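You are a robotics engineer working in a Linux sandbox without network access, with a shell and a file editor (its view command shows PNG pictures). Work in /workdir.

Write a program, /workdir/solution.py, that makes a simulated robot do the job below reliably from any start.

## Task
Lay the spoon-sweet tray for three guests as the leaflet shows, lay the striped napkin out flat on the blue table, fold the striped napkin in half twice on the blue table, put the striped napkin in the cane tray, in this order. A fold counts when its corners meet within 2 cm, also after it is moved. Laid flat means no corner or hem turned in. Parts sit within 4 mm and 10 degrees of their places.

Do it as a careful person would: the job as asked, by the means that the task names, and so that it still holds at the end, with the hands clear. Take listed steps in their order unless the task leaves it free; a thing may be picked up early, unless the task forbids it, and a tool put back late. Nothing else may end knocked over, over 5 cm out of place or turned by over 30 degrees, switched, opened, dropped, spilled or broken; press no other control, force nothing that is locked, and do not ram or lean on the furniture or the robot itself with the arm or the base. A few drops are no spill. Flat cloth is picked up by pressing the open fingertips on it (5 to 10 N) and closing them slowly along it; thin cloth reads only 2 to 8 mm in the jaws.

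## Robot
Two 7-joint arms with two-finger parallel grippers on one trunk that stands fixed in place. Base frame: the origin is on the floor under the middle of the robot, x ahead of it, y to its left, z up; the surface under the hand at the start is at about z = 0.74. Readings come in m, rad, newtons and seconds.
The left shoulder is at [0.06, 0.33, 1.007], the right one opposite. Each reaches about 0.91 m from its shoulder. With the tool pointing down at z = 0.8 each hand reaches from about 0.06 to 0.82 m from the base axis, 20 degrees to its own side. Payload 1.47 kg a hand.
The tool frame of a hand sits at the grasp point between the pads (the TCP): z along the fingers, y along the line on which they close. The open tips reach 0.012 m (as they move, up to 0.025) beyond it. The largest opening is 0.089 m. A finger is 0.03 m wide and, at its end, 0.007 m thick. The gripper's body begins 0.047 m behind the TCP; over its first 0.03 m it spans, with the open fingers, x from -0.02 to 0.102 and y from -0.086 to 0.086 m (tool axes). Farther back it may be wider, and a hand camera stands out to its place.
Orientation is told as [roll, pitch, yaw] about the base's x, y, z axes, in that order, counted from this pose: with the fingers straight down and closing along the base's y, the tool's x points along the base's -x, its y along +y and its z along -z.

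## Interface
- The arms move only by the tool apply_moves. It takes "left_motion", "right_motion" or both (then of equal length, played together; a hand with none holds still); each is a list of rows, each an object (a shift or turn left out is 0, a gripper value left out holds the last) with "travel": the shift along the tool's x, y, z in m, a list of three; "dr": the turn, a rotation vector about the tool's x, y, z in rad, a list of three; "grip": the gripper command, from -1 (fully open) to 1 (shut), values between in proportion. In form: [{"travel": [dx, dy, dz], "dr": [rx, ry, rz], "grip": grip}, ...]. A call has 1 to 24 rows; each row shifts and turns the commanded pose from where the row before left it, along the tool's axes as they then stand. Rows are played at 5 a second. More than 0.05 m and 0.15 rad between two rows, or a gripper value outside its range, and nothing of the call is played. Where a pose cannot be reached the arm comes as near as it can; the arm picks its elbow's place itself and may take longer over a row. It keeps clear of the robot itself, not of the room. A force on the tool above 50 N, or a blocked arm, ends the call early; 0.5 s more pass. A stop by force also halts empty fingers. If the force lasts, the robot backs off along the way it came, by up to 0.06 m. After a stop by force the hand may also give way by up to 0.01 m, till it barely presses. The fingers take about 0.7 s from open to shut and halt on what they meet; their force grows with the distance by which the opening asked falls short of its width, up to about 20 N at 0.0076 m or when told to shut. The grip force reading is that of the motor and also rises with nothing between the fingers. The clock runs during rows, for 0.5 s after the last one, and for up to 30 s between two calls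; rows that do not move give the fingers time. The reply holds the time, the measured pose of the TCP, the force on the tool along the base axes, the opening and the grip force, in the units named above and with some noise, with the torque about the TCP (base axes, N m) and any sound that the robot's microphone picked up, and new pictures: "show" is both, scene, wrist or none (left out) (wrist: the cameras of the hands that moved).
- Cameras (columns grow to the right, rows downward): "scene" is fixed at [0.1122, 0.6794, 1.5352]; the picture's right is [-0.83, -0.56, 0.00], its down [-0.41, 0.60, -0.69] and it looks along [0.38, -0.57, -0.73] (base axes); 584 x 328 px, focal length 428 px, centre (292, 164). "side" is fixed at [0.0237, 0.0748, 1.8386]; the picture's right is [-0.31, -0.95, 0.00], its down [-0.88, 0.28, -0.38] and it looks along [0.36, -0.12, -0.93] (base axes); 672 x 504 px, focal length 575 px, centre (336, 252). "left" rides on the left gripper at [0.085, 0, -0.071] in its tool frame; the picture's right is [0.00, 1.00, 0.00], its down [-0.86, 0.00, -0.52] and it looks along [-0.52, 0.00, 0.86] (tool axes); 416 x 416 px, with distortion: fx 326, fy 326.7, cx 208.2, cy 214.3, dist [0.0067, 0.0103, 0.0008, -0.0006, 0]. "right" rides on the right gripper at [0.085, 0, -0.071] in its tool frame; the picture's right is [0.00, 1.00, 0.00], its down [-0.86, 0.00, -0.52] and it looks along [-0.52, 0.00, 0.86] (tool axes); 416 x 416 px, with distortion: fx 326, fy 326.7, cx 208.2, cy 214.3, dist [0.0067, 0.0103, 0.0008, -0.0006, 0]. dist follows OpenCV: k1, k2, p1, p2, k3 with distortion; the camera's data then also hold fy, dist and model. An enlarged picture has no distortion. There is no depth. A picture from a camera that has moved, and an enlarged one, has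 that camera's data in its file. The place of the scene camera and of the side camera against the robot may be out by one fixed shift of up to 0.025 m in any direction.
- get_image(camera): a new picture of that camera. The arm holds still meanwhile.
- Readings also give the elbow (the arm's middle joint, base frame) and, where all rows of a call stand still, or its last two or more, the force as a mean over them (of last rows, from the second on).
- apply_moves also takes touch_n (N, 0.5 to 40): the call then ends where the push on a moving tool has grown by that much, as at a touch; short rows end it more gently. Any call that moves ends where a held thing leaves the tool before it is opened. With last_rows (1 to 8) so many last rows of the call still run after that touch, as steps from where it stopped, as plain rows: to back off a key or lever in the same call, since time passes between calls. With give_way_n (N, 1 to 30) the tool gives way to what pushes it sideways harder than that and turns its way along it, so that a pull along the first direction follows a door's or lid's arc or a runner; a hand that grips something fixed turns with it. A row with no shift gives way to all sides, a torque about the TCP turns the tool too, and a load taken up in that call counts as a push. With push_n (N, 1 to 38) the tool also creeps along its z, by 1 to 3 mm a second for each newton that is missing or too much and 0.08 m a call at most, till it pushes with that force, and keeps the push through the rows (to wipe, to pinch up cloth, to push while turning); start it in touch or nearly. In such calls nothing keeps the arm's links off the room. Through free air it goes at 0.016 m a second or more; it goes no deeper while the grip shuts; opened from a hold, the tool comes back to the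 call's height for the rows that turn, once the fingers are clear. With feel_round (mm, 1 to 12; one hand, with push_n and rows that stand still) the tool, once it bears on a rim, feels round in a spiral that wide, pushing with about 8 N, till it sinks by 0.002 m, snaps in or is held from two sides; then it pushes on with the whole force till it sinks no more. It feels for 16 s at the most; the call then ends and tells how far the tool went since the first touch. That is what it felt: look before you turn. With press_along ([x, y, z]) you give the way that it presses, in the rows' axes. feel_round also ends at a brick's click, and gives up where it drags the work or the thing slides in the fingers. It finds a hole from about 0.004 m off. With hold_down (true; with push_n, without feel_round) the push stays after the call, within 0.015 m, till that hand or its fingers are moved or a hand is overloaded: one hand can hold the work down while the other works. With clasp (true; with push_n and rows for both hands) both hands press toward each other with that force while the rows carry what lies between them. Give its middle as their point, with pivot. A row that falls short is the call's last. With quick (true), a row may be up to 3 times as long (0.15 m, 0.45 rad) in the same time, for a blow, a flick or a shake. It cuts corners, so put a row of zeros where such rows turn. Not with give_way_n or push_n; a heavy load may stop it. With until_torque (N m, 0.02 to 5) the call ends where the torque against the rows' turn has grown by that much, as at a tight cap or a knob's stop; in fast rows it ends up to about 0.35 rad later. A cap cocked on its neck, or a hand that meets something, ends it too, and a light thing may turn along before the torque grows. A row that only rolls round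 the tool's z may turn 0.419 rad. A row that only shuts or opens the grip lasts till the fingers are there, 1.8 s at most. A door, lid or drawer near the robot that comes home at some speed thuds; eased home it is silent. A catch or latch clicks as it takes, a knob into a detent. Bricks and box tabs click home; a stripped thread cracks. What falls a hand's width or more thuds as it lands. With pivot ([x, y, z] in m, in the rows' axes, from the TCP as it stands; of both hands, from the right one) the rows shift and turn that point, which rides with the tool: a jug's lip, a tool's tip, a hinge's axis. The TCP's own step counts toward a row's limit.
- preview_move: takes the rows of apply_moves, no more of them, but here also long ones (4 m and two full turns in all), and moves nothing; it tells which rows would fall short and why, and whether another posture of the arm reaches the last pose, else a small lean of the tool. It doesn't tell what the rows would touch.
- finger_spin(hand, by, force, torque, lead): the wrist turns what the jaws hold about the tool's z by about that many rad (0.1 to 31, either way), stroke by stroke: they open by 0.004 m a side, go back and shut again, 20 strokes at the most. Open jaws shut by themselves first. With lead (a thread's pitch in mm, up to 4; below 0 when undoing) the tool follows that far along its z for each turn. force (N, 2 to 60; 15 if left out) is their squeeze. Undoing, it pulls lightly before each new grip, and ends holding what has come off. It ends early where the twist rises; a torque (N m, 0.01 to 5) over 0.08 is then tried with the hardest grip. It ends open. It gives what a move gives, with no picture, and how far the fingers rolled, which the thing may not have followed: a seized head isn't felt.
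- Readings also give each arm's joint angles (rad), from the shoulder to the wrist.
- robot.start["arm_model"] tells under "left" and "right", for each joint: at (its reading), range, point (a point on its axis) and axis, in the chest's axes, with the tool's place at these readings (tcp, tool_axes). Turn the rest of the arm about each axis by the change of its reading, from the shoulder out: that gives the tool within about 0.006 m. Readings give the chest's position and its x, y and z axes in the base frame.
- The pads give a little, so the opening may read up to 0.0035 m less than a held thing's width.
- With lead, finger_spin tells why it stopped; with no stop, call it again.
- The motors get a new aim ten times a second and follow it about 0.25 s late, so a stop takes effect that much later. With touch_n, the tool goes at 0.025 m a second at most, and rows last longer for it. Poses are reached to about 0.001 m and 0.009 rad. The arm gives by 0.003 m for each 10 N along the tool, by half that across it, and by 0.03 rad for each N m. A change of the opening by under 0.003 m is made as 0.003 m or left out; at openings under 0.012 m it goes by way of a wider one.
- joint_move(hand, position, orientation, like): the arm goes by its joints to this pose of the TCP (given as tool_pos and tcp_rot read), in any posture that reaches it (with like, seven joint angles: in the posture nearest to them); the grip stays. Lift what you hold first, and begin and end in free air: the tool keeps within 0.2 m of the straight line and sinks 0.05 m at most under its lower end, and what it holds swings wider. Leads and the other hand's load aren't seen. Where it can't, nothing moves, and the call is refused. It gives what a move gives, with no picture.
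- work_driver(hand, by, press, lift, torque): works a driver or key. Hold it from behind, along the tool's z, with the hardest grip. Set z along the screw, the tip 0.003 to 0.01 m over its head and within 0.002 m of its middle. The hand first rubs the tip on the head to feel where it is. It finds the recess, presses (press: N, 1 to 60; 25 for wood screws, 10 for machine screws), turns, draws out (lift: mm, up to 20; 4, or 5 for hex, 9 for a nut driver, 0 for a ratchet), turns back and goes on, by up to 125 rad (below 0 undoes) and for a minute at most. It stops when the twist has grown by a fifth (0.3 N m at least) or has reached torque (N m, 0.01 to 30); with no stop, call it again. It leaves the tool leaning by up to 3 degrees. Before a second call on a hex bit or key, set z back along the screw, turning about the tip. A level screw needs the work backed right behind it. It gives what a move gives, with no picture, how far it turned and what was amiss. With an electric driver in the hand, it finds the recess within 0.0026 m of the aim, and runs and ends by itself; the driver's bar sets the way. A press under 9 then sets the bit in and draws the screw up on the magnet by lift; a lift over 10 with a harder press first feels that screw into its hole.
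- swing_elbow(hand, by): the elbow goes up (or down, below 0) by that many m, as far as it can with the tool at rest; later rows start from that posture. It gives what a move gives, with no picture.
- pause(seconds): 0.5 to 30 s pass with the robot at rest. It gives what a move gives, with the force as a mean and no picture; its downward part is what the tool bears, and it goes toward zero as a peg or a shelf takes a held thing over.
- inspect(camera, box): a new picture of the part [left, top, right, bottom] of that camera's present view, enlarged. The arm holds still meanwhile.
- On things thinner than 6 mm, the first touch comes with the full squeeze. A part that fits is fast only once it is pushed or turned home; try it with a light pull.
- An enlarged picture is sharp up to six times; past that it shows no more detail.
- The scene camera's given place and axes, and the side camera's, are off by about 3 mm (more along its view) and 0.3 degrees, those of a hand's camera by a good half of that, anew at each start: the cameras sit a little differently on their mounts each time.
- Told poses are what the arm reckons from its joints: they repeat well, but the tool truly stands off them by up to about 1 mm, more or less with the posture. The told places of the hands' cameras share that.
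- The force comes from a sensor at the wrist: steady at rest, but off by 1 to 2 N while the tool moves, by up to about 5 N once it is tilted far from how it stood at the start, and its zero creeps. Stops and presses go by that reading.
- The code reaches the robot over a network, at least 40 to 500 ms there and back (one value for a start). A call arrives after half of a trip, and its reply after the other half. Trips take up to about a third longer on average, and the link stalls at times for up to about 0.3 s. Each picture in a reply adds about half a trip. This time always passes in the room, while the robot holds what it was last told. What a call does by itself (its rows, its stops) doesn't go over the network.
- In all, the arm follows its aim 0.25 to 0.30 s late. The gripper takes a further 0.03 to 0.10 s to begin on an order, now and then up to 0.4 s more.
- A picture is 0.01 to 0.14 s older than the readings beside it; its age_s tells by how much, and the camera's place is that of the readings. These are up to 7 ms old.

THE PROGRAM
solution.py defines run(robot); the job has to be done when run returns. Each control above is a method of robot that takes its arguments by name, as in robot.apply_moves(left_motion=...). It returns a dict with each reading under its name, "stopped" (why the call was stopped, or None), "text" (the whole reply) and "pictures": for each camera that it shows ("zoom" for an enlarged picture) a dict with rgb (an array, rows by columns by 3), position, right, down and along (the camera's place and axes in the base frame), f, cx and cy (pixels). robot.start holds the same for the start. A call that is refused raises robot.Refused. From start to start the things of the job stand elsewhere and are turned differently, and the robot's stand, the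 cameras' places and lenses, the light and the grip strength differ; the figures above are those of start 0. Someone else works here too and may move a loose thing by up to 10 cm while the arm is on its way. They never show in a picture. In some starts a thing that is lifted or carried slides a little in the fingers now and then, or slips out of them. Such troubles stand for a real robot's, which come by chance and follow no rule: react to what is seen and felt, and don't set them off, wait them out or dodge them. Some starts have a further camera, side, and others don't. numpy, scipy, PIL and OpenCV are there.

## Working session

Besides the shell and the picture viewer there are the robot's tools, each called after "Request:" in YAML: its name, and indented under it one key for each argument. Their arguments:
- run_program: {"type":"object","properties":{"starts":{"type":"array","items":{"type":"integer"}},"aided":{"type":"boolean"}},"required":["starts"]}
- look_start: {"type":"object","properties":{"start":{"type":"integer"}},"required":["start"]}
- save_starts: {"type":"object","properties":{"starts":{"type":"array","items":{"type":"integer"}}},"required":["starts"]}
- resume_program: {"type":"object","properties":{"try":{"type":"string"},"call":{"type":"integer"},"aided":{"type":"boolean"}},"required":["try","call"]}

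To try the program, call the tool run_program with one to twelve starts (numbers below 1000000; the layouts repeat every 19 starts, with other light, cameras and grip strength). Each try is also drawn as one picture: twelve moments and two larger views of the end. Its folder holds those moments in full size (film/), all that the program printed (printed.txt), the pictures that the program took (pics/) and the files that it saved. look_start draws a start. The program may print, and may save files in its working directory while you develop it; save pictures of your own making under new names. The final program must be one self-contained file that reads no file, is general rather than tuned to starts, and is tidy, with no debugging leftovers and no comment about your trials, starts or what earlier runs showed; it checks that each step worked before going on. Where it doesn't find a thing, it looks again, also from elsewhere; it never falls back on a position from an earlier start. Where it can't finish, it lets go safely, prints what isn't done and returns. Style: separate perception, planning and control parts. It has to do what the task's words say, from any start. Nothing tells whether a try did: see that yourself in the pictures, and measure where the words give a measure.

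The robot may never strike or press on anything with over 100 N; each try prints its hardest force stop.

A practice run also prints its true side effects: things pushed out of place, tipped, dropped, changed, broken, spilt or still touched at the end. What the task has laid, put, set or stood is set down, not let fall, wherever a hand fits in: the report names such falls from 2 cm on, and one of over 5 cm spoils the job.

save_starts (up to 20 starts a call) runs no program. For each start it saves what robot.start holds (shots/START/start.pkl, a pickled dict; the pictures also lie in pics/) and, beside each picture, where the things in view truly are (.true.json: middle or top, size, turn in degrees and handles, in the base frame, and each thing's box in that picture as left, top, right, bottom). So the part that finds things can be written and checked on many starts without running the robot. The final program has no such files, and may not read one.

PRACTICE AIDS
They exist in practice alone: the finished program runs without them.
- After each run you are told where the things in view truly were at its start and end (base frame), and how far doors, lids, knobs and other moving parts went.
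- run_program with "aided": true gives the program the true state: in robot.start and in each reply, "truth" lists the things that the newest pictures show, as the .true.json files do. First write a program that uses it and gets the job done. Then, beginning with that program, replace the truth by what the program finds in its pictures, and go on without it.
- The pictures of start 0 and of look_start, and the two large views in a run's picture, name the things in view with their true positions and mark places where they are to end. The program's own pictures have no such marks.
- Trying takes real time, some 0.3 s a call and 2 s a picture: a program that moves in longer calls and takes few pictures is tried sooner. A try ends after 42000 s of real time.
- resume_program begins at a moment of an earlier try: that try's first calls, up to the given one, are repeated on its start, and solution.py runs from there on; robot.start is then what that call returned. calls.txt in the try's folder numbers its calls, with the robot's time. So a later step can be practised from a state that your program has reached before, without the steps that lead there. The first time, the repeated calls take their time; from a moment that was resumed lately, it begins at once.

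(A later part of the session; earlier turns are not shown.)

```bash
cd /workdir; cat dev/p3b_napkin.py
```

```text
FINGERTIP = patch(np.linspace(-0.014, 0.014, 15), np.linspace(0.0005, 0.0065, 4))
STOW_OPENING = 0.06
PRESS_OPENING = 0.07
WIPE_OPENINGS = np.linspace(0.01, 0.066, 12)
TIP_LENGTH = 0.025


@dataclass
class Style:
    """A way to pinch: a light push well inside the edge takes the top layer alone, a firm one takes all.
    `cover` is the share of each fingertip that lies on the cloth; `turn` turns the jaws from across a hem to along it."""
    opening: float
    push: float
    cover: float = 1.0
    inset: float = 0.0
    turn: float = 0.0


PLAIN = Style(0.038, 6, 0.55)
OTHER_STYLES = [Style(0.038, 3, inset=0.004), Style(0.038, 4, 0.5, turn=np.pi / 2), PLAIN,
                Style(0.044, 3, inset=0.025), Style(0.05, 7, inset=0.012)]
FOLD_STYLES = [Style(0.037, 7, inset=0.008), Style(0.06, 10, inset=0.014)]


def plan_site(table, solids):
    """Where the napkin can lie flat with room round it and in reach of both hands."""
    ground, grid = Grid((0.05, -0.75), (0.95, 0.55), 0.002), Grid((0.3, -0.5), (0.7, 0.3), 0.004)
    free = 0.01 - table.gap(ground.xy)
    for solid in solids:
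        free = np.minimum(free, solid.gap(ground.xy) - 0.2 * np.clip(solid.lift + solid.kind.height - 0.04, 0, 0.12))
    steps, best = np.linspace(-0.5, 0.5, 14) * NAPKIN_SIDE, None
    for yaw in np.arange(-0.4, 0.7, 0.05):
        site = Thing(NAPKIN, np.zeros(2), yaw)
        room = ground.read(free, grid.xy[:, :, None] + site.outward(patch(steps, steps))).min(-1)
        reach = np.ones(grid.shape)
        for hand, end in itertools.product(HANDS, (-1, 1)):
            out = np.linalg.norm(grid.xy + site.outward((end * 0.13, SIDE[hand] * 0.12)) - SHOULDER[hand][:2], axis=-1)
            reach = np.minimum(reach, np.minimum(0.70 - out, out - 0.24))
        merit = np.minimum(room, 0.03) + 0.05 * room + 0.2 * np.minimum(reach, 0.1) + np.minimum(reach, 0.02) - 0.02 * abs(yaw)
        cell = np.unravel_index(merit.argmax(), grid.shape)
        if best is None or merit[cell] > best[0]:
            best = merit[cell], Thing(NAPKIN, grid.xy[cell], yaw)
    return best[1]


def overview_pose(hand, spot, distance, turn=0.0):
    """A pose that looks straight down on a spot, or at a slant where that is out of reach."""
    yaw = bearing(spot - SHOULDER[hand][:2]) + np.pi + turn
    poses = [viewing_pose(lifted(spot, 0), distance, yaw, slant, 0.1) for slant in (0.1, 0.0, 0.2, -0.1, 0.3, -0.2, -0.35)]
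    return max(poses, key=lambda pose: min(reach_margin(hand, pose), 0.02))


def plan_pivot(site, solids):
    """The spot near the site where the napkin has room to turn round."""
    spots = site.xy + patch(*[np.arange(-0.08, 0.081, 0.004)] * 2)
    room = np.min([solid.gap(spots) for solid in solids], 0) - NAPKIN_SIDE / np.sqrt(2)
    return spots[(np.minimum(room, 0.012) - 0.1 * np.linalg.norm(spots - site.xy, axis=1)).argmax()]


def plan_shift(basket, site, pivot, table, solids):
    """The shortest way to slide the cane tray well clear of where the napkin is to lie and to turn."""
    shifts = [length * heading(angle) for length in np.arange(0, 0.3, 0.01) for angle in np.arange(-2.4, 0.0, 0.15)]

    def room(shift):
        halfway, end = (Thing(BASKET, basket.xy + part * shift, basket.yaw) for part in (0.5, 1.0))
        edge = np.vstack([halfway.corners(), end.corners()])
        return min(site.gap(end.corners()).min() - 0.08, end.gap(pivot) - NAPKIN_SIDE / np.sqrt(2) - 0.02,
                   2 * (0.03 - table.gap(edge).max()), 0.66 - dist(end.xy, SHOULDER["right"][:2]),
                   *(solid.gap(edge).min() - 0.01 for solid in solids), 0.0)

    return max(shifts, key=room)


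def rim_grasp(basket, shift, solids):
    """The pose with the jaws astride a wall of the cane tray that is best in reach before and after a shift."""
    def merit(pose):
        ends = [pose, pose.moved(shift)]
        return (min(*(reach_margin("right", end) for end in ends), 0.04) - 0.03 * abs(unit(pose.xy - basket.xy) @ turn2(np.pi / 2) @ unit(shift))
                + min(clearance(ends, hand_points(0.03), solids).min(), 0.02))

    return max((Pose(lifted(basket.xy + 0.092 * heading(wall), 0.037), wall + turn)
                for wall in basket.yaw + np.arange(4) * np.pi / 2 for turn in (-np.pi / 2, np.pi / 2)), key=merit)


def fingertips_at(hand, xy, height, yaw, lean):
    """The pose with the shut fingertips at a point, leaning along the arm as far as its reach asks for."""
    out, best = unit(xy - SHOULDER[hand][:2]), None
    for extra in sorted(np.linspace(-0.7, 0.7, 15), key=abs) if height > 0.03 else (0.0,):
        pose = Pose([0, 0, 0], yaw, lean + extra * out)
        pose = pose.at(lifted(xy, height) - TIP_LENGTH * pose.R[:, 2])
        margin = reach_margin(hand, pose)
        if best is None or margin > best[0]:
            best = margin, pose
        if margin > 0.012:
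            break
    return best[1]


@dataclass
class Line:
    """The level line between the hands' fingertips. Its yaw is the way ahead, with the left hand on the left;
    `tilt` leans the fingers that way, and `splay` toward each other. A line without span is one hand's place."""
    middle: np.ndarray
    yaw: float
    span: float
    height: float = 0.0
    tilt: float = 0.0
    splay: float = 0.0

    @staticmethod
    def between(left, right):
        return Line((left + right) / 2, bearing(left - right) - np.pi / 2, dist(left, right))

    def end(self, hand):
        return self.middle + SIDE[hand] * self.span / 2 * heading(self.yaw + np.pi / 2)

    def moved(self, ahead, height, tilt=0.0):
        return replace(self, middle=self.middle + ahead * heading(self.yaw), height=height, tilt=tilt)

    def lean(self, hand):
        return turn2(self.yaw) @ (self.tilt, -SIDE[hand] * self.splay)

    def pose(self, hand, turn):
        return fingertips_at(hand, self.end(hand), self.height, self.yaw + turn, self.lean(hand))


def hoist(first, last):
    """Lines that lead from the table up to where the cloth hangs, rising before they go across."""
    return [replace(first, middle=first.middle + (last.middle - first.middle) * t ** 1.5, yaw=first.yaw + (last.yaw - first.yaw) * t ** 1.5,
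                    height=first.height + (last.height - first.height) * np.sin(t * np.pi / 2))
            for t in np.linspace(0, 1, 7)[1:]]


def touching_down(last, way, length, run, dip=0.008):
    """The two lines between which hanging cloth first touches the table, while it is already on its way."""
    lower = last.moved(-way * (length - dip + run - 0.007), length - dip)
    return [lower.moved(-way * 2.3 * (dip + 0.014), length + 0.014), lower]


def drape(last, way, length, run, dip=0.008):
    """Lines along which cloth of a length, hanging from the hands, is drawn onto the table in the way ahead (1)
    or back (-1), and is drawn on by `run` to straighten it."""
    return touching_down(last, way, length, run, dip) + [
        last.moved(-way * 0.035, 0.035, last.tilt), last.moved(0, last.height + 0.012, last.tilt), last]


@dataclass
class Pinch:
    """Where open jaws press on the cloth, and how the hand moves while they shut."""
    xy: np.ndarray
    closing: np.ndarray
    style: Style
    shift: np.ndarray = (0.0, 0.0)
    lean: np.ndarray = (0.0, 0.0)

    def pose(self, hand):
        return fingertips_at(hand, self.xy, 0.0, bearing(self.closing) + np.pi / 2, np.array(self.lean))


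def pinch_near(cloth, xy, closing, style):
    """The spot nearest to a point at which both open fingertips lie on the cloth."""
    spots = xy + patch(*[np.arange(-0.07, 0.07, 0.0015)] * 2)
    axes = np.array([turn2(np.pi / 2) @ closing, closing])
    tips = [spots[:, None] + side * (FINGERTIP + (0, style.opening / 2)) @ axes for side in (-1, 1)]
    covered = np.min([(cloth.grid.read(cloth.inside, tip) > style.inset).mean(1) for tip in tips], 0)
    return spots[(np.linalg.norm(spots - xy, axis=1) + np.maximum(style.cover - covered, 0)).argmin()]


@dataclass
class Carry:
    """Cloth is pinched, taken up along some lines and laid down along others; `turns` are the tools' yaws on a line."""
    pinches: dict
    turns: dict
    up: list
    down: list
    margin: float

    def start_pose(self, hand):
        return self.pinches[hand].pose(hand)

    def poses(self, lines):
        return {hand: [line.pose(hand, turn) for line in lines] for hand, turn in self.turns.items()}


def plan_carry(pinches, first, up, down, solids):
    """Turns each tool the way round that leaves the most room to its joints, to the things about and to the other arm."""
    options, best = {hand: [] for hand in pinches}, None
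    for (hand, pinch), sign in itertools.product(pinches.items(), (1, -1)):
        pinch = replace(pinch, closing=sign * pinch.closing)
        turn = bearing(pinch.closing) + np.pi / 2 - first.yaw
        poses = [pinch.pose(hand)] + [line.pose(hand, turn) for line in up + down]
        twists = np.array([arm_posture(hand, pose)[2] for pose in poses])
        swept = poses[:1] + [a.mix(b, t) for a, b in zip(poses, poses[1:]) for t in np.arange(1, 0, -0.03 / max(dist(a.p, b.p), 0.03))]
        margin = min(*(reach_margin(hand, pose) for pose in poses), 2 - np.abs(np.diff(twists)).max(initial=0),
                     clearance(swept, hand_points(pinch.style.opening), solids).min() + 0.005)
        options[hand].append((pinch, turn, poses, margin, np.abs(twists - np.pi).max()))
    for choice in itertools.product(*options.values()):
        chosen, turns, tracks, margins, twists = zip(*choice)
        apart = [arms_apart(dict(zip(pinches, poses))) - 0.004 for poses in zip(*tracks) if len(poses) == 2]
        margin = min([*margins, *apart])
        merit = min(margin, 0.015) - 0.001 * sum(twists)
        if best is None or merit > best[0]:
            best = merit, Carry(dict(zip(pinches, chosen)), dict(zip(pinches, turns)), up, down, margin)
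    return best[1]


def plan_tug(cloth, tip, style, hanging, site, solids):
    """One hand draws a tip of the napkin across its site: low over the table, or with a length of it hanging."""
    across = turn2(np.pi / 2) @ tip.outward
    pinch, carries = Pinch(pinch_near(cloth, tip.xy, across, replace(style, cover=style.cover ** 2)), across, style), []
    first = Line(pinch.xy, bearing(tip.outward), 0.0)
    for swing, radius in itertools.product((1.1, 1.4, 0.7, 1.8, 0.0, -0.7, -1.4, -1.8, 2.4, -2.4), (0.14, 0.1)):
        last = Line(site.xy + radius * heading(first.yaw + swing), first.yaw + (1 if hanging else 0.6) * swing, 0.0, 0.006)
        down = drape(last, 1, hanging, 0.0) if hanging else [replace(last, height=0.025), last]
        up = hoist(first, down[0]) if hanging else [replace(first, height=0.025)]
        carries.append(plan_carry({"right": pinch}, first, up, down, solids))
        if carries[-1].margin > 0.008:
            break
    return max(carries, key=lambda carry: carry.margin)


def hem_pinches(cloth, hem, style):
    """Pinches that plough up the ends of a hem, the line that the hands then hold,
    the way ahead (1) or back (-1) that leads out of the napkin, and how much of it will hang."""
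    way, pinches = -np.sign((cloth.centre - hem.middle) @ heading(hem.yaw)), {}
    for hand in HANDS:
        inward = -way * heading(hem.yaw + way * SIDE[hand] * style.turn)
        pinches[hand] = Pinch(pinch_near(cloth, hem.end(hand), inward, style), inward, style, inward * style.opening / 2)
    first = Line.between(*(pinches[hand].xy + pinches[hand].shift for hand in HANDS))
    return pinches, first, way, NAPKIN_SIDE - style.opening * np.cos(style.turn) - style.inset - 0.005


def plan_spreading(cloth, left, right, style, site, solids):
    """Both hands take two tips, let the napkin hang from them, and draw it onto its site."""
    (pinches, first, way, hanging), carries = hem_pinches(cloth, Line.between(left.xy, right.xy), style), []
    for run, aside in ((0.04, 0.0), (0.02, 0.0), (0.0, 0.0), (0.0, 0.025)):
        last = Line(site.outward((way * (hanging - NAPKIN_SIDE / 2), aside)), first.yaw + wrap(site.yaw - first.yaw), first.span, 0.004)
        down = drape(last, way, hanging, run)
        widest = [replace(line, span=NAPKIN_SIDE + 0.006) for line in down]
        carries.append(plan_carry(pinches, first, hoist(first, down[0]), widest, solids))
        if carries[-1].margin > 0.008:
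            break
    return max(carries, key=lambda carry: carry.margin)


@dataclass
class Stroke:
    """The poses through which one hand goes while its fingertips press on the napkin."""
    hand: str
    poses: list
    margin: float


def plan_wipe(flaw, solids):
    """As the jaws open, one finger keeps pressing on its spot and the other skims outward over a flaw."""
    anchor, wipes = lifted(flaw.xy - 0.073 * flaw.outward, 0.001), []
    for hand, side in itertools.product(HANDS[::-1], (1, -1)):
        poses = []
        for opening in WIPE_OPENINGS:
            lean = flaw.outward * np.arcsin(OPT['gap'] / (opening + 0.007))
            pose = Pose([0, 0, 0], bearing(side * flaw.outward) - np.pi / 2, lean)
            poses.append(pose.at(anchor - pose.R @ (0.0, -side * (opening / 2 + 0.007), tip_length(opening))))
        margin = min(*(room_alone(hand, pose.moved(up=up)) for pose in poses[::len(poses) - 1] for up in (0.0, 0.05)),
                     *(clearance([pose], hand_points(opening), solids)[0] for pose, opening in zip(poses, WIPE_OPENINGS)))
        wipes.append(Stroke(hand, poses, margin))
    return max(wipes, key=lambda wipe: min(wipe.margin, 0.01))


def plan_turning(middle, turn, site, pivot, solids):
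    """Open jaws press on the napkin's middle, turn it where there is room, and slide it onto its site."""
    stops, strokes = [(middle, 0.0), *((pivot, turn * t) for t in np.linspace(0, 1, 8)), (site.xy, turn)], []
    for hand, yaw in itertools.product(HANDS[::-1], np.arange(8) * np.pi / 4):
        poses = [Pose(lifted(xy, tip_length(PRESS_OPENING)), yaw + turned) for xy, turned in stops]
        twists = np.array([arm_posture(hand, pose)[2] for pose in poses])
        strokes.append(Stroke(hand, poses, min(*(room_alone(hand, pose) for pose in poses), 2 - np.abs(np.diff(twists)).max(),
                                               clearance(poses, hand_points(PRESS_OPENING), solids).min())))
    return max(strokes, key=lambda stroke: min(stroke.margin, 0.02))


def edge_merit(cloth, a, b):
    """How likely two tips are the ends of one of the napkin's hems."""
    length, ahead = dist(a.xy, b.xy), turn2(np.pi / 2) @ unit(b.xy - a.xy)
    across = (cloth.outline - a.xy) @ ahead
    beyond = min(across.max(), -across.min())
    if length < 0.12:
        return -np.inf
    return (sum(tip.likeness + 0.5 * min(tip.turn, 1.4) for tip in (a, b)) - 25 * beyond
            - (20 if cloth.share > 0.8 else 6) * max(NAPKIN_SIDE - 0.005 - length, 0) - 30 * max(length - NAPKIN_SIDE - 0.012, 0))


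def choose_spreading(cloth, shunned, style, site, solids):
    """The carry by the likeliest hem that both hands reach, rather one that ends at none of the shunned spots,
    and the turn of the napkin that would bring a much better hem to the front."""
    def merit(pair):
        return edge_merit(cloth, *pair) - 0.3 * sum(dist(tip.xy, spot) < 0.07 for spot in shunned for tip in pair)

    pairs = sorted((pair for pair in itertools.permutations(cloth.tips(), 2) if merit(pair) > -0.5), key=merit, reverse=True)
    if not pairs:
        return None, 0.0
    best = Line.between(*(tip.xy for tip in pairs[0]))
    turn = wrap(site.yaw - best.yaw - np.pi * ((cloth.centre - best.middle) @ heading(best.yaw) < 0)) if cloth.share > 0.7 else 0.0
    for left, right in pairs:
        if abs(wrap(Line.between(left.xy, right.xy).yaw - site.yaw)) < 2.1:
            carry = plan_spreading(cloth, left, right, style, site, solids)
            note('EDGE', left, right, merit((left, right)), carry.margin, 'best', merit(pairs[0]))
            if carry.margin > -0.002:
                return carry, turn * (merit(pairs[0]) > merit((left, right)) + 0.25)
    return None, turn


def fold_pinches(line, style):
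    return {hand: Pinch(line.end(hand), heading(line.yaw), style, lean=line.lean(hand)) for hand in HANDS}


def held_line(line, style):
    """The stretch of a middle line that the fingertips hold; over a short one the hands lean apart."""
    return replace(line, span=line.span - 2 * style.inset, splay=0.06 * (line.span < 0.75 * NAPKIN_SIDE))


def middle_lines(cloth):
    """The lines that the napkin can be folded along, each both ways round, with the length of the halves."""
    corners = cloth.frame()
    middles = (corners + np.roll(corners, -1, 0)) / 2
    lines = [(Line.between(middles[k], middles[k - 2]), dist(middles[k - 1], middles[k - 3]) / 2) for k in range(4)]
    return [(line, length) for line, length in lines if line.span < 2.4 * length]


def pinch_margin(line, style, solids):
    return plan_carry(fold_pinches(line, style), line, [replace(line, height=0.12)], [], solids).margin


def plan_fold(cloth, folds, site, table, solids):
    """Both hands pinch up the ends of a middle line, let the halves hang together, and draw them onto the table:
    on the left of the site, where both hands reach, and turned so that they can take the next middle line."""
    style, options, best = FOLD_STYLES[folds], [], None
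    for line, length in middle_lines(cloth):
        first = held_line(line, style)
        if abs(wrap(first.yaw - site.yaw)) < 2.2 and pinch_margin(first, style, solids) > -0.005:
            options += [(first, length, *choice) for choice in itertools.product(
                np.linspace(-1.75, 1.75, 15), (-1, 1), patch((0.0, 0.04, -0.04), (0.06, 0.1, 0.02)), (1.0, 0.7))]
    for first, length, swing, way, shift, part in sorted(options, key=lambda o: abs(o[2]) + 8 * (1 - o[5]) + 10 * dist(o[4], (0, 0.06))):
        half = Thing(Kind("napkin", (length / 2, first.span / 2 + style.inset), 0.0, 0.0), site.outward(shift), first.yaw + swing)
        ground = np.vstack([half.corners(), half.corners() - way * (OPT['run'] + OPT['dip']) * np.append(heading(half.yaw), 0)])
        margin = min(-table.gap(half.corners()).max() - 0.005, *(solid.gap(ground).min() - 0.01 for solid in solids))
        if best and margin < min(best.margin, 0.01):
            continue
        if folds == 0:
            lines = [held_line(Line(half.xy, half.yaw + turn, length), FOLD_STYLES[1]) for turn in (-np.pi / 2, np.pi / 2)]
            margin = min(margin, max(pinch_margin(line, FOLD_STYLES[1], solids) for line in lines) - 0.003)
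        if best and margin < min(best.margin, 0.01):
            continue
        hanging = length - style.opening / 2
        last = Line(half.outward((way * (hanging - length / 2), 0)), half.yaw, first.span - 0.003, 0.008, -way * 0.5 * part, first.splay)
        down, raised = drape(last, way, hanging, OPT["run"], OPT["dip"]), replace(first, height=hanging + 0.026)
        up = [raised] + hoist(raised, replace(down[0], height=raised.height))[1::2]
        carry = plan_carry(fold_pinches(first, style), first, up, down[1:], solids)
        carry.margin = min(carry.margin, margin)
        if best is None or carry.margin > best.margin:
            best = carry
        if best.margin > 0.008:
            break
    return best


def plan_stowing(cloth, spine, basket, solids):
    """One hand ploughs up the middle of the last fold's spine, which lies in a known way from the napkin's middle,
    and draws the napkin into the cane tray."""
    box = cloth.box()
    yaw = spine + wrap(box.yaw - spine, np.pi / 2)
    ahead, hanging, carries = heading(yaw), NAPKIN_SIDE / 2 + 0.003 - STOW_OPENING, []
    hem = (cloth.outline - box.xy) @ np.array([ahead, heading(yaw + np.pi / 2)]).T
    edge = box.xy + hem[np.abs(hem[:, 1]) < 0.015, 0].max() * ahead
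    pinch = Pinch(edge + (0.003 - STOW_OPENING / 2) * ahead, -ahead, Style(STOW_OPENING, 8), -ahead * STOW_OPENING / 2)
    first = Line(pinch.xy + pinch.shift, yaw, 0.0)
    for turn in sorted(wrap(basket.yaw - yaw, np.pi / 2) + np.arange(-2, 3) * np.pi / 2, key=abs):
        last = Line(basket.xy + (hanging - NAPKIN_SIDE / 4 + 0.008) * heading(yaw + turn), yaw + turn, 0.0, 0.01)
        down = drape(last, 1, hanging + 0.005, 0.02)
        up = [replace(first, height=0.05), replace(first, height=0.14), replace(down[0], height=0.14)]
        carries.append(plan_carry({"right": pinch}, first, up, down, solids))
    return max(carries, key=lambda carry: min(carry.margin, 0.01))


def plan_fetching(stripes, basket, site, solids):
    """One hand lifts the napkin out of the cane tray by any part, and draws it onto its site."""
    xy = basket.outward(np.clip(basket.inward(stripes.xy), -0.04, 0.04))
    first = Line(xy, bearing(site.xy - xy), 0.0)
    down = drape(Line(site.xy + 0.08 * heading(first.yaw), first.yaw, 0.0, 0.006), 1, 0.18, 0.0)
    pinch = Pinch(xy, heading(basket.yaw), Style(0.05, 10))
    return plan_carry({"right": pinch}, first, [replace(first, height=0.25)], down, [solid for solid in solids if solid is not basket])
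```

```bash
cd /workdir; cat dev/p2b_napkin.py dev/p4_control.py
```

```text
NAPKIN_SIDE = 0.27
NAPKIN = Kind("napkin", (NAPKIN_SIDE / 2, NAPKIN_SIDE / 2), 0.0, 0.002, period=np.pi / 2)
SHORTEST_SIDES = np.array([(0.264, 0.264), (0.122, 0.255), (0.12, 0.12)])
LONGEST_SIDES = np.array([(0.29, 0.29), (0.15, 0.292), (0.152, 0.158)])
DEEPEST_FLAWS = (0.0068, 0.016, 0.016)
STRIPE_FROM_HEM = {True: 0.0445, False: 0.032}
REDNESS = np.array([1.0, -1.0, 0.0])


def is_cloth(colour):
    return colour @ WARMTH > 0.3


@dataclass
class Tip:
    """A place where the napkin's outline juts out: the way it points, the angle that the outline turns by,
    and how much it looks like one of the napkin's own corners."""
    xy: np.ndarray
    outward: np.ndarray
    turn: float
    likeness: float


@dataclass
class Flaw:
    """A place on the napkin's proper outline, and how far inside of it the cloth ends."""
    xy: np.ndarray
    outward: np.ndarray
    depth: float


class Cloth:
    """The napkin as views from above show it: the patch of warm colour on the table that has the most red in it."""

    def __init__(self, views, grid, scene):
        self.grid = grid
        in_picture = colour_field(views, grid, 0.001, lambda colour: 1) > 0
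        views = [view.without(scene.solids()) for view in views]
        warm = colour_field(views, grid, 0.001, is_cloth) * (scene.table.gap(grid.xy) < -0.002)
        self.red = colour_field(views, grid, 0.001, lambda colour: np.clip((colour @ REDNESS - 0.5) / 0.4, 0, 1))
        labels, count = ndimage.label(ndimage.binary_opening(warm > 0.5, iterations=2))
        reds = ndimage.sum_labels(self.red, labels, np.arange(1, count + 2))
        self.mask = ndimage.binary_fill_holes(labels == reds.argmax() + 1)
        self.share = self.mask.sum() * (grid.cell / NAPKIN_SIDE) ** 2
        self.found = self.share > 0.08
        self.whole = self.found and in_picture[ndimage.binary_dilation(self.mask, iterations=3)].all()
        self.inside = (ndimage.distance_transform_edt(self.mask) - ndimage.distance_transform_edt(~self.mask)) * grid.cell
        if self.found:
            self.centre = grid.xy[self.mask].mean(0)
            self.outline = grid.xy[self.mask & ~ndimage.binary_erosion(self.mask)]

    def box(self):
        return box_round(self.outline)

    def corners(self):
        """The outline's four outermost points, counterclockwise."""
        ways = heading(self.box().yaw + (np.arange(4) + 0.5) * np.pi / 2)
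        return self.outline[(self.outline @ ways).argmax(0)]

    def tips(self):
        """The places that stay outermost over a wide range of directions, counterclockwise."""
        ways = heading(np.arange(120) * np.pi / 60)
        outermost, tips = self.outline[(self.outline @ ways).argmax(0)], []
        close = np.linalg.norm(outermost[:, None] - outermost, axis=-1) < 0.008
        while close.sum(1).max() >= 8:
            group = close[close.sum(1).argmax()].copy()
            outward = unit(ways[:, group].sum(1))
            xy = self.outline[(self.outline @ outward).argmax()]
            tips.append(Tip(xy, outward, group.sum() * np.pi / 60, self.corner_likeness(xy)))
            close[group] = close[:, group] = False
        return sorted(tips, key=lambda tip: bearing(tip.outward))

    def corner_likeness(self, xy):
        """How well two hems at a right angle, with the first stripe at its proper distance, fit at a point."""
        spots = xy + patch((-0.002, 0, 0.002), (-0.002, 0, 0.002))
        angles, short, best = np.arange(0, 2 * np.pi, 0.06), np.linspace(0.003, 0.024, 6), 0.0
        cloth, red = self.mask.astype(np.float32), self.red
        for red_hem, mirror in itertools.product((True, False), (1, -1)):
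            stripe = STRIPE_FROM_HEM[red_hem]
            long = np.linspace(0.003, stripe + 0.005, 10)
            tests = [(1 - cloth, patch(short - 0.004, (-0.003, -0.007))), (1 - cloth, patch((-0.003, -0.007), long - 0.004)),
                     (cloth, patch(short, 0.002)), (cloth, patch(0.002, long)),
                     (cloth - red, patch(short[:4], np.linspace(0.008, stripe - 0.01, 4))),
                     (red, patch(short[:4], (stripe - 0.003, stripe + 0.003))),
                     (0.3 + 0.7 * red if red_hem else 1 - red, patch(short, 0.0015))]
            axes = np.stack([heading(angles).T, mirror * heading(angles + np.pi / 2).T], 1)
            shares = [self.grid.read(layer, spots[:, None, None] + points @ axes).mean(-1) for layer, points in tests]
            best = max(best, np.prod(shares, 0).max())
        return best

    def frame(self):
        """The points where straight lines along the four sides meet."""
        corners, lines = self.corners(), []
        for a, b in zip(corners, np.roll(corners, -1, 0)):
            along, across = ((self.outline - a) @ turn2(bearing(b - a))).T
            on_side = (np.abs(along - dist(a, b) / 2) < 0.43 * dist(a, b) + 0.002) & (np.abs(across) < 0.05)
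            along, across = np.append(along[on_side], (0, 1e-3 + dist(a, b))), np.append(across[on_side], (0, 0))
            slope, offset = 0.0, np.median(across)
            for _ in range(6):
                slope, offset = np.polyfit(along, across, 1, w=1 / np.hypot(1, (across - slope * along - offset) / 0.002))
            normal = turn2(bearing(b - a)) @ (-slope, 1)
            lines.append((*normal, normal @ a + offset))
        pairs = [np.array([lines[k - 1], lines[k]]) for k in range(4)]
        return np.array([np.linalg.lstsq(pair[:, :2], pair[:, 2], rcond=None)[0] for pair in pairs])

    def flaw(self):
        """The place where the napkin falls shortest of its frame."""
        frame = self.frame()
        spots = np.vstack(np.linspace(frame, np.roll(frame, 1, 0), 40))
        worst = spots[self.grid.read(self.inside, spots).argmin()]
        ranges = np.linalg.norm(self.outline - worst, axis=1)
        near = self.outline[ranges < 1.15 * ranges.min() + 1e-4].mean(0)
        return Flaw(worst, unit(unit(worst - near) + unit(worst - self.centre)), -self.grid.read(self.inside, worst))

    def has_size(self, folds, slack=0.0):
        """Whether the sides are as long as those of the napkin folded so many times."""
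        framed, outer = (np.sort(np.linalg.norm(four - np.roll(four, 1, 0), axis=1)) for four in (self.frame(), self.corners()))
        return ((framed > SHORTEST_SIDES[folds].repeat(2) - slack).all()
                and (np.maximum(framed, outer) < LONGEST_SIDES[folds].repeat(2) + slack).all())

    def lies_folded(self, folds, slack=0.0):
        """Whether the outline is that of the napkin folded so many times, with no corner or hem turned in."""
        return self.has_size(folds, slack) and self.flaw().depth < DEEPEST_FLAWS[folds] + slack

    def same_as(self, other):
        return other is not None and np.abs(other.grid.read(other.inside, self.outline)).mean() < 0.004

    def agrees_with(self, view, scene):
        """Whether a closer view still shows the napkin's edge where it was."""
        colour, seen = view.without(scene.solids()).sample(lifted(self.grid.xy, 0.001))
        band = seen & (np.abs(np.abs(self.inside) - 0.012) < 0.005) & (scene.table.gap(self.grid.xy) < -0.005)
        return band.sum() < 300 or (is_cloth(colour) == self.mask)[band].mean() > (0.85 if self.share > 0.9 else 0.72)


def stripes_in(view, scene):
    """The smallest rectangle round the napkin's stripes near the cane tray, or None if none lie in that tray."""
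    grid = Grid.around(scene.basket.xy, 0.16, 0.001)
    view = view.without([solid for solid in scene.solids() if solid is not scene.basket])
    red = grid.xy[ndimage.binary_opening(colour_field([view], grid, 0.01, lambda colour: colour @ REDNESS > 1.0) > 0.5, iterations=2)]
    if (scene.basket.gap(red) < -0.01).sum() > 200:
        return box_round(red)


def lies_stowed(stripes, basket):
    return (stripes is not None and basket.gap(stripes.corners()).max() < 0.0
            and 0.045 < min(stripes.kind.half) and abs(max(stripes.kind.half) - NAPKIN_SIDE / 4) < 0.011)

# ======================================================================================
# Control
# ======================================================================================

ROW_TIME = 0.2
ROWS_PER_CALL = 24
ROW_TURN = 0.14
STILL = {"travel": [0.0, 0.0, 0.0]}


def grip_command(opening):
    return float(np.clip(1 - 2 * opening / MAX_OPENING, -1, 1))


def row_between(a, b):
    return {"travel": (a.R.T @ (b.p - a.p)).tolist(), "dr": Rotation.from_matrix(a.R.T @ b.R).as_rotvec().tolist()}


class Arms:
    """Moves the hands along straight stretches and keeps the newest readings."""

    def __init__(self, robot):
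        self.robot = robot
        self.readings = robot.start

    def pose(self, hand):
        p = np.array(self.readings[hand + "_tool_pos"])
        R = Rotation.from_euler("xyz", self.readings[hand + "_tcp_rot"]).as_matrix() @ TOOL_DOWN
        last_joint = self.readings[hand + "_joint angles"][6] * (1 if hand == "left" else -1)
        return Pose.from_axes(p, R, bearing(p - 0.2 * R[:, 2] - SHOULDER[hand]) + np.pi + last_joint)

    def opening(self, hand):
        return self.readings[hand + "_width"]

    def squeeze(self, hand):
        return self.readings[hand + "_grip_force"]

    def force(self, hand):
        return np.array(self.readings[hand + "_ft_force"])

    def play(self, rows, **options):
        """Plays rows and tells how the call ended: done, touch, lost, short or blocked."""
        self.readings = self.robot.apply_moves(**{hand + "_motion": r for hand, r in rows.items()}, **options)
        stopped = self.readings["stopped"]
        if stopped:
            return "touch" if "as was asked" in stopped else "lost" if "held" in stopped else "blocked"
        return "short" if "out of reach" in self.readings["text"] else "done"

    def rows(self, ways, speed, opening=None):
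        """Rows of equal number that take each hand through its poses."""
        tracks = {hand: [self.pose(hand)] for hand in ways}
        for goals in zip(*ways.values()):
            goals = {hand: wound(hand, goal) for hand, goal in zip(ways, goals)}
            steps = 1
            for hand, b in goals.items():
                a = tracks[hand][-1]
                steps = max(steps, dist(a.p, b.p) / (speed * ROW_TIME),
                            (abs(b.yaw - a.yaw) + dist(a.lean, b.lean)) / ROW_TURN)
            steps = int(np.ceil(steps))
            for hand, b in goals.items():
                a = tracks[hand][-1]
                tracks[hand] += [a.mix(b, (i + 1) / steps) for i in range(steps)]
        grip = {} if opening is None else {"grip": grip_command(opening)}
        return {hand: [dict(row_between(a, b), **grip) for a, b in zip(track, track[1:])] for hand, track in tracks.items()}

    def follow(self, ways, speed=0.22, opening=None, **options):
        rows = self.rows(ways, speed, opening)
        count = len(next(iter(rows.values())))
        for first in range(0, count, ROWS_PER_CALL):
            outcome = self.play({hand: r[first:first + ROWS_PER_CALL] for hand, r in rows.items()}, **options)
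            if outcome != "done":
                return outcome
        return "done"

    def go(self, hand, *poses, **options):
        return self.follow({hand: poses}, **options)

    def settle(self, hand, pose, point=(0.0, 0.0, 0.0), tolerance=0.0004):
        """Takes out what the joints' friction leaves of a move, judged at a point that rides with the tool."""
        for _ in range(4):
            now = self.pose(hand)
            off = pose.p + pose.R @ point - now.p - now.R @ point
            if np.linalg.norm(off * [1, 1, 0.3]) < tolerance:
                break
            self.go(hand, now.at(now.p + off))

    def set_opening(self, hands, opening, rows=2, **options):
        """Opens or shuts the jaws evenly over a number of rows."""
        ramps = {hand: np.linspace(grip_command(self.opening(hand)), grip_command(opening), rows + 1)[1:]
                 for hand in hands}
        return self.play({hand: [{"grip": float(g)} for g in ramp] for hand, ramp in ramps.items()}, **options)

    def rest(self, seconds=0.5):
        self.readings = self.robot.pause(seconds=seconds)

    def raise_elbow(self, hand):
        """Swings the elbow back over the line from shoulder to hand if it has drifted aside."""
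        pose = self.pose(hand)
        ahead = unit((pose.p - 0.247 * pose.R[:, 2] - SHOULDER[hand])[:2])
        elbow = np.array(self.readings[hand + "_elbow"]) - SHOULDER[hand]
        if abs(ahead[0] * elbow[1] - ahead[1] * elbow[0]) > 0.06:
            try:
                self.readings = self.robot.swing_elbow(hand=hand, by=0.15)
            except self.robot.Refused:
                pass

    def unwind(self, hand):
        """Where the shoulder has wound up, brings it back with the hand staying where it is, high in free air."""
        joints, pose = list(self.readings[hand + "_joint angles"]), self.pose(hand)
        if abs(joints[2]) > 0.6:
            joints[:3] = -SIDE[hand] * bearing(arm_links(hand, pose)[0]), 0.0, 0.0
            joints[4] = 0.0
            try:
                self.readings = self.robot.joint_move(hand=hand, position=self.readings[hand + "_tool_pos"],
                                                      orientation=self.readings[hand + "_tcp_rot"], like=joints)
            except self.robot.Refused:
                pass
            note('UNWIND', hand, self.readings[hand + "_joint angles"])

    def picture(self, hand):
        return self.robot.get_image(camera=hand)["pictures"][hand]


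class Setback(Exception):
    """An attempt that failed in a way that another one may mend."""


def persist(complaint, step, *arguments, attempts=6):
    """Repeats a step after each setback, and gives up with the complaint in the end."""
    for _ in range(attempts):
        try:
            return step(*arguments)
        except Setback as setback:
            note('SETBACK', setback)
            reason = setback
    raise Trouble(f"{complaint}: {reason}")


class Bench:
    """The arms, their cameras and the scene: looking, and getting about."""

    def __init__(self, robot):
        self.arms, self.scene = Arms(robot), Scene()
        self.mounts = {hand: np.zeros(6) for hand in HANDS}
        self.tints = {hand: TABLE_TINT for hand in HANDS}
        self.calibrated = set()

    def look(self, hand):
        arms = self.arms
        view = View(arms.picture(hand), hand, arms.pose(hand), arms.opening(hand), self.mounts[hand], self.tints[hand])
        self.tints[hand] = view.tint
        return view

    def travel(self, hand, goal, opening=None, load=np.zeros((0, 3)), solids=None):
        """Takes a hand, with the points of its load, over whatever stands in between."""
        start = self.arms.pose(hand)
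        body = np.vstack([hand_points(self.arms.opening(hand) if opening is None else opening), load])
        route = plan_route(hand, start, goal, body, self.scene.solids() if solids is None else solids)
        if opening is not None and route[0].height > start.height + 0.005:
            self.arms.go(hand, route[0])
        outcome = self.arms.go(hand, *route, opening=opening)
        if outcome == "short":
            self.arms.raise_elbow(hand)
            outcome = self.arms.go(hand, *route[-2:])
        return outcome

    def park(self, hand):
        if dist(self.arms.pose(hand).p, PARKED[hand].p) > 0.02:
            self.travel(hand, PARKED[hand])
        self.arms.unwind(hand)

    def take_turn(self, hand):
        """Clears the table for one hand."""
        self.park(HANDS[hand == "left"])

    def survey(self):
        """Looks the whole table over with both hands, from other places again while something is missing."""
        arms = self.arms
        arms.follow({hand: [arms.pose(hand).at_height(0.36)] for hand in HANDS})
        arms.follow({hand: [survey_pose(hand, SURVEY_SPOTS[hand][0], 0.1)] for hand in HANDS}, opening=MAX_OPENING)
        for shift, slant in ((0.0, 0.1), (0.06, -0.1)):
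            views = []
            for hand in HANDS:
                arms.raise_elbow(hand)
                for spot in SURVEY_SPOTS[hand]:
                    arms.go(hand, survey_pose(hand, np.add(spot, shift), slant))
                    views.append(self.look(hand))
                arms.go(hand, PARKED[hand])
            if self.scene.survey(views):
                break
        note('survey', [(t.kind.name, t.xy, round(t.yaw, 2), round(getattr(t, 'match', 0), 2)) for t in self.scene.standing()])
        return views

    def calibrate(self, hand, tray):
        """Finds how a hand's camera truly sits, from views of a tray with the tool turned on the spot."""
        if hand in self.calibrated:
            return
        views = []
        for pose in calibration_poses(hand, tray, self.scene.solids()):
            self.travel(hand, pose, MAX_OPENING)
            view, before = self.look(hand), tray.xy
            if self.scene.refresh(view, tray):
                views = (views if dist(before, tray.xy) < 0.009 else []) + [view.without(self.scene.upright())]
        if len(views) >= 3:
            found = fit(views, tray, (0.008, 0.004, 0.002, 0.002), mount=self.mounts[hand])
            tray.xy, tray.yaw = found.xy, found.yaw
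            self.calibrated.add(hand)
            note('mount', hand, self.mounts[hand] * 1000, found.score)
```

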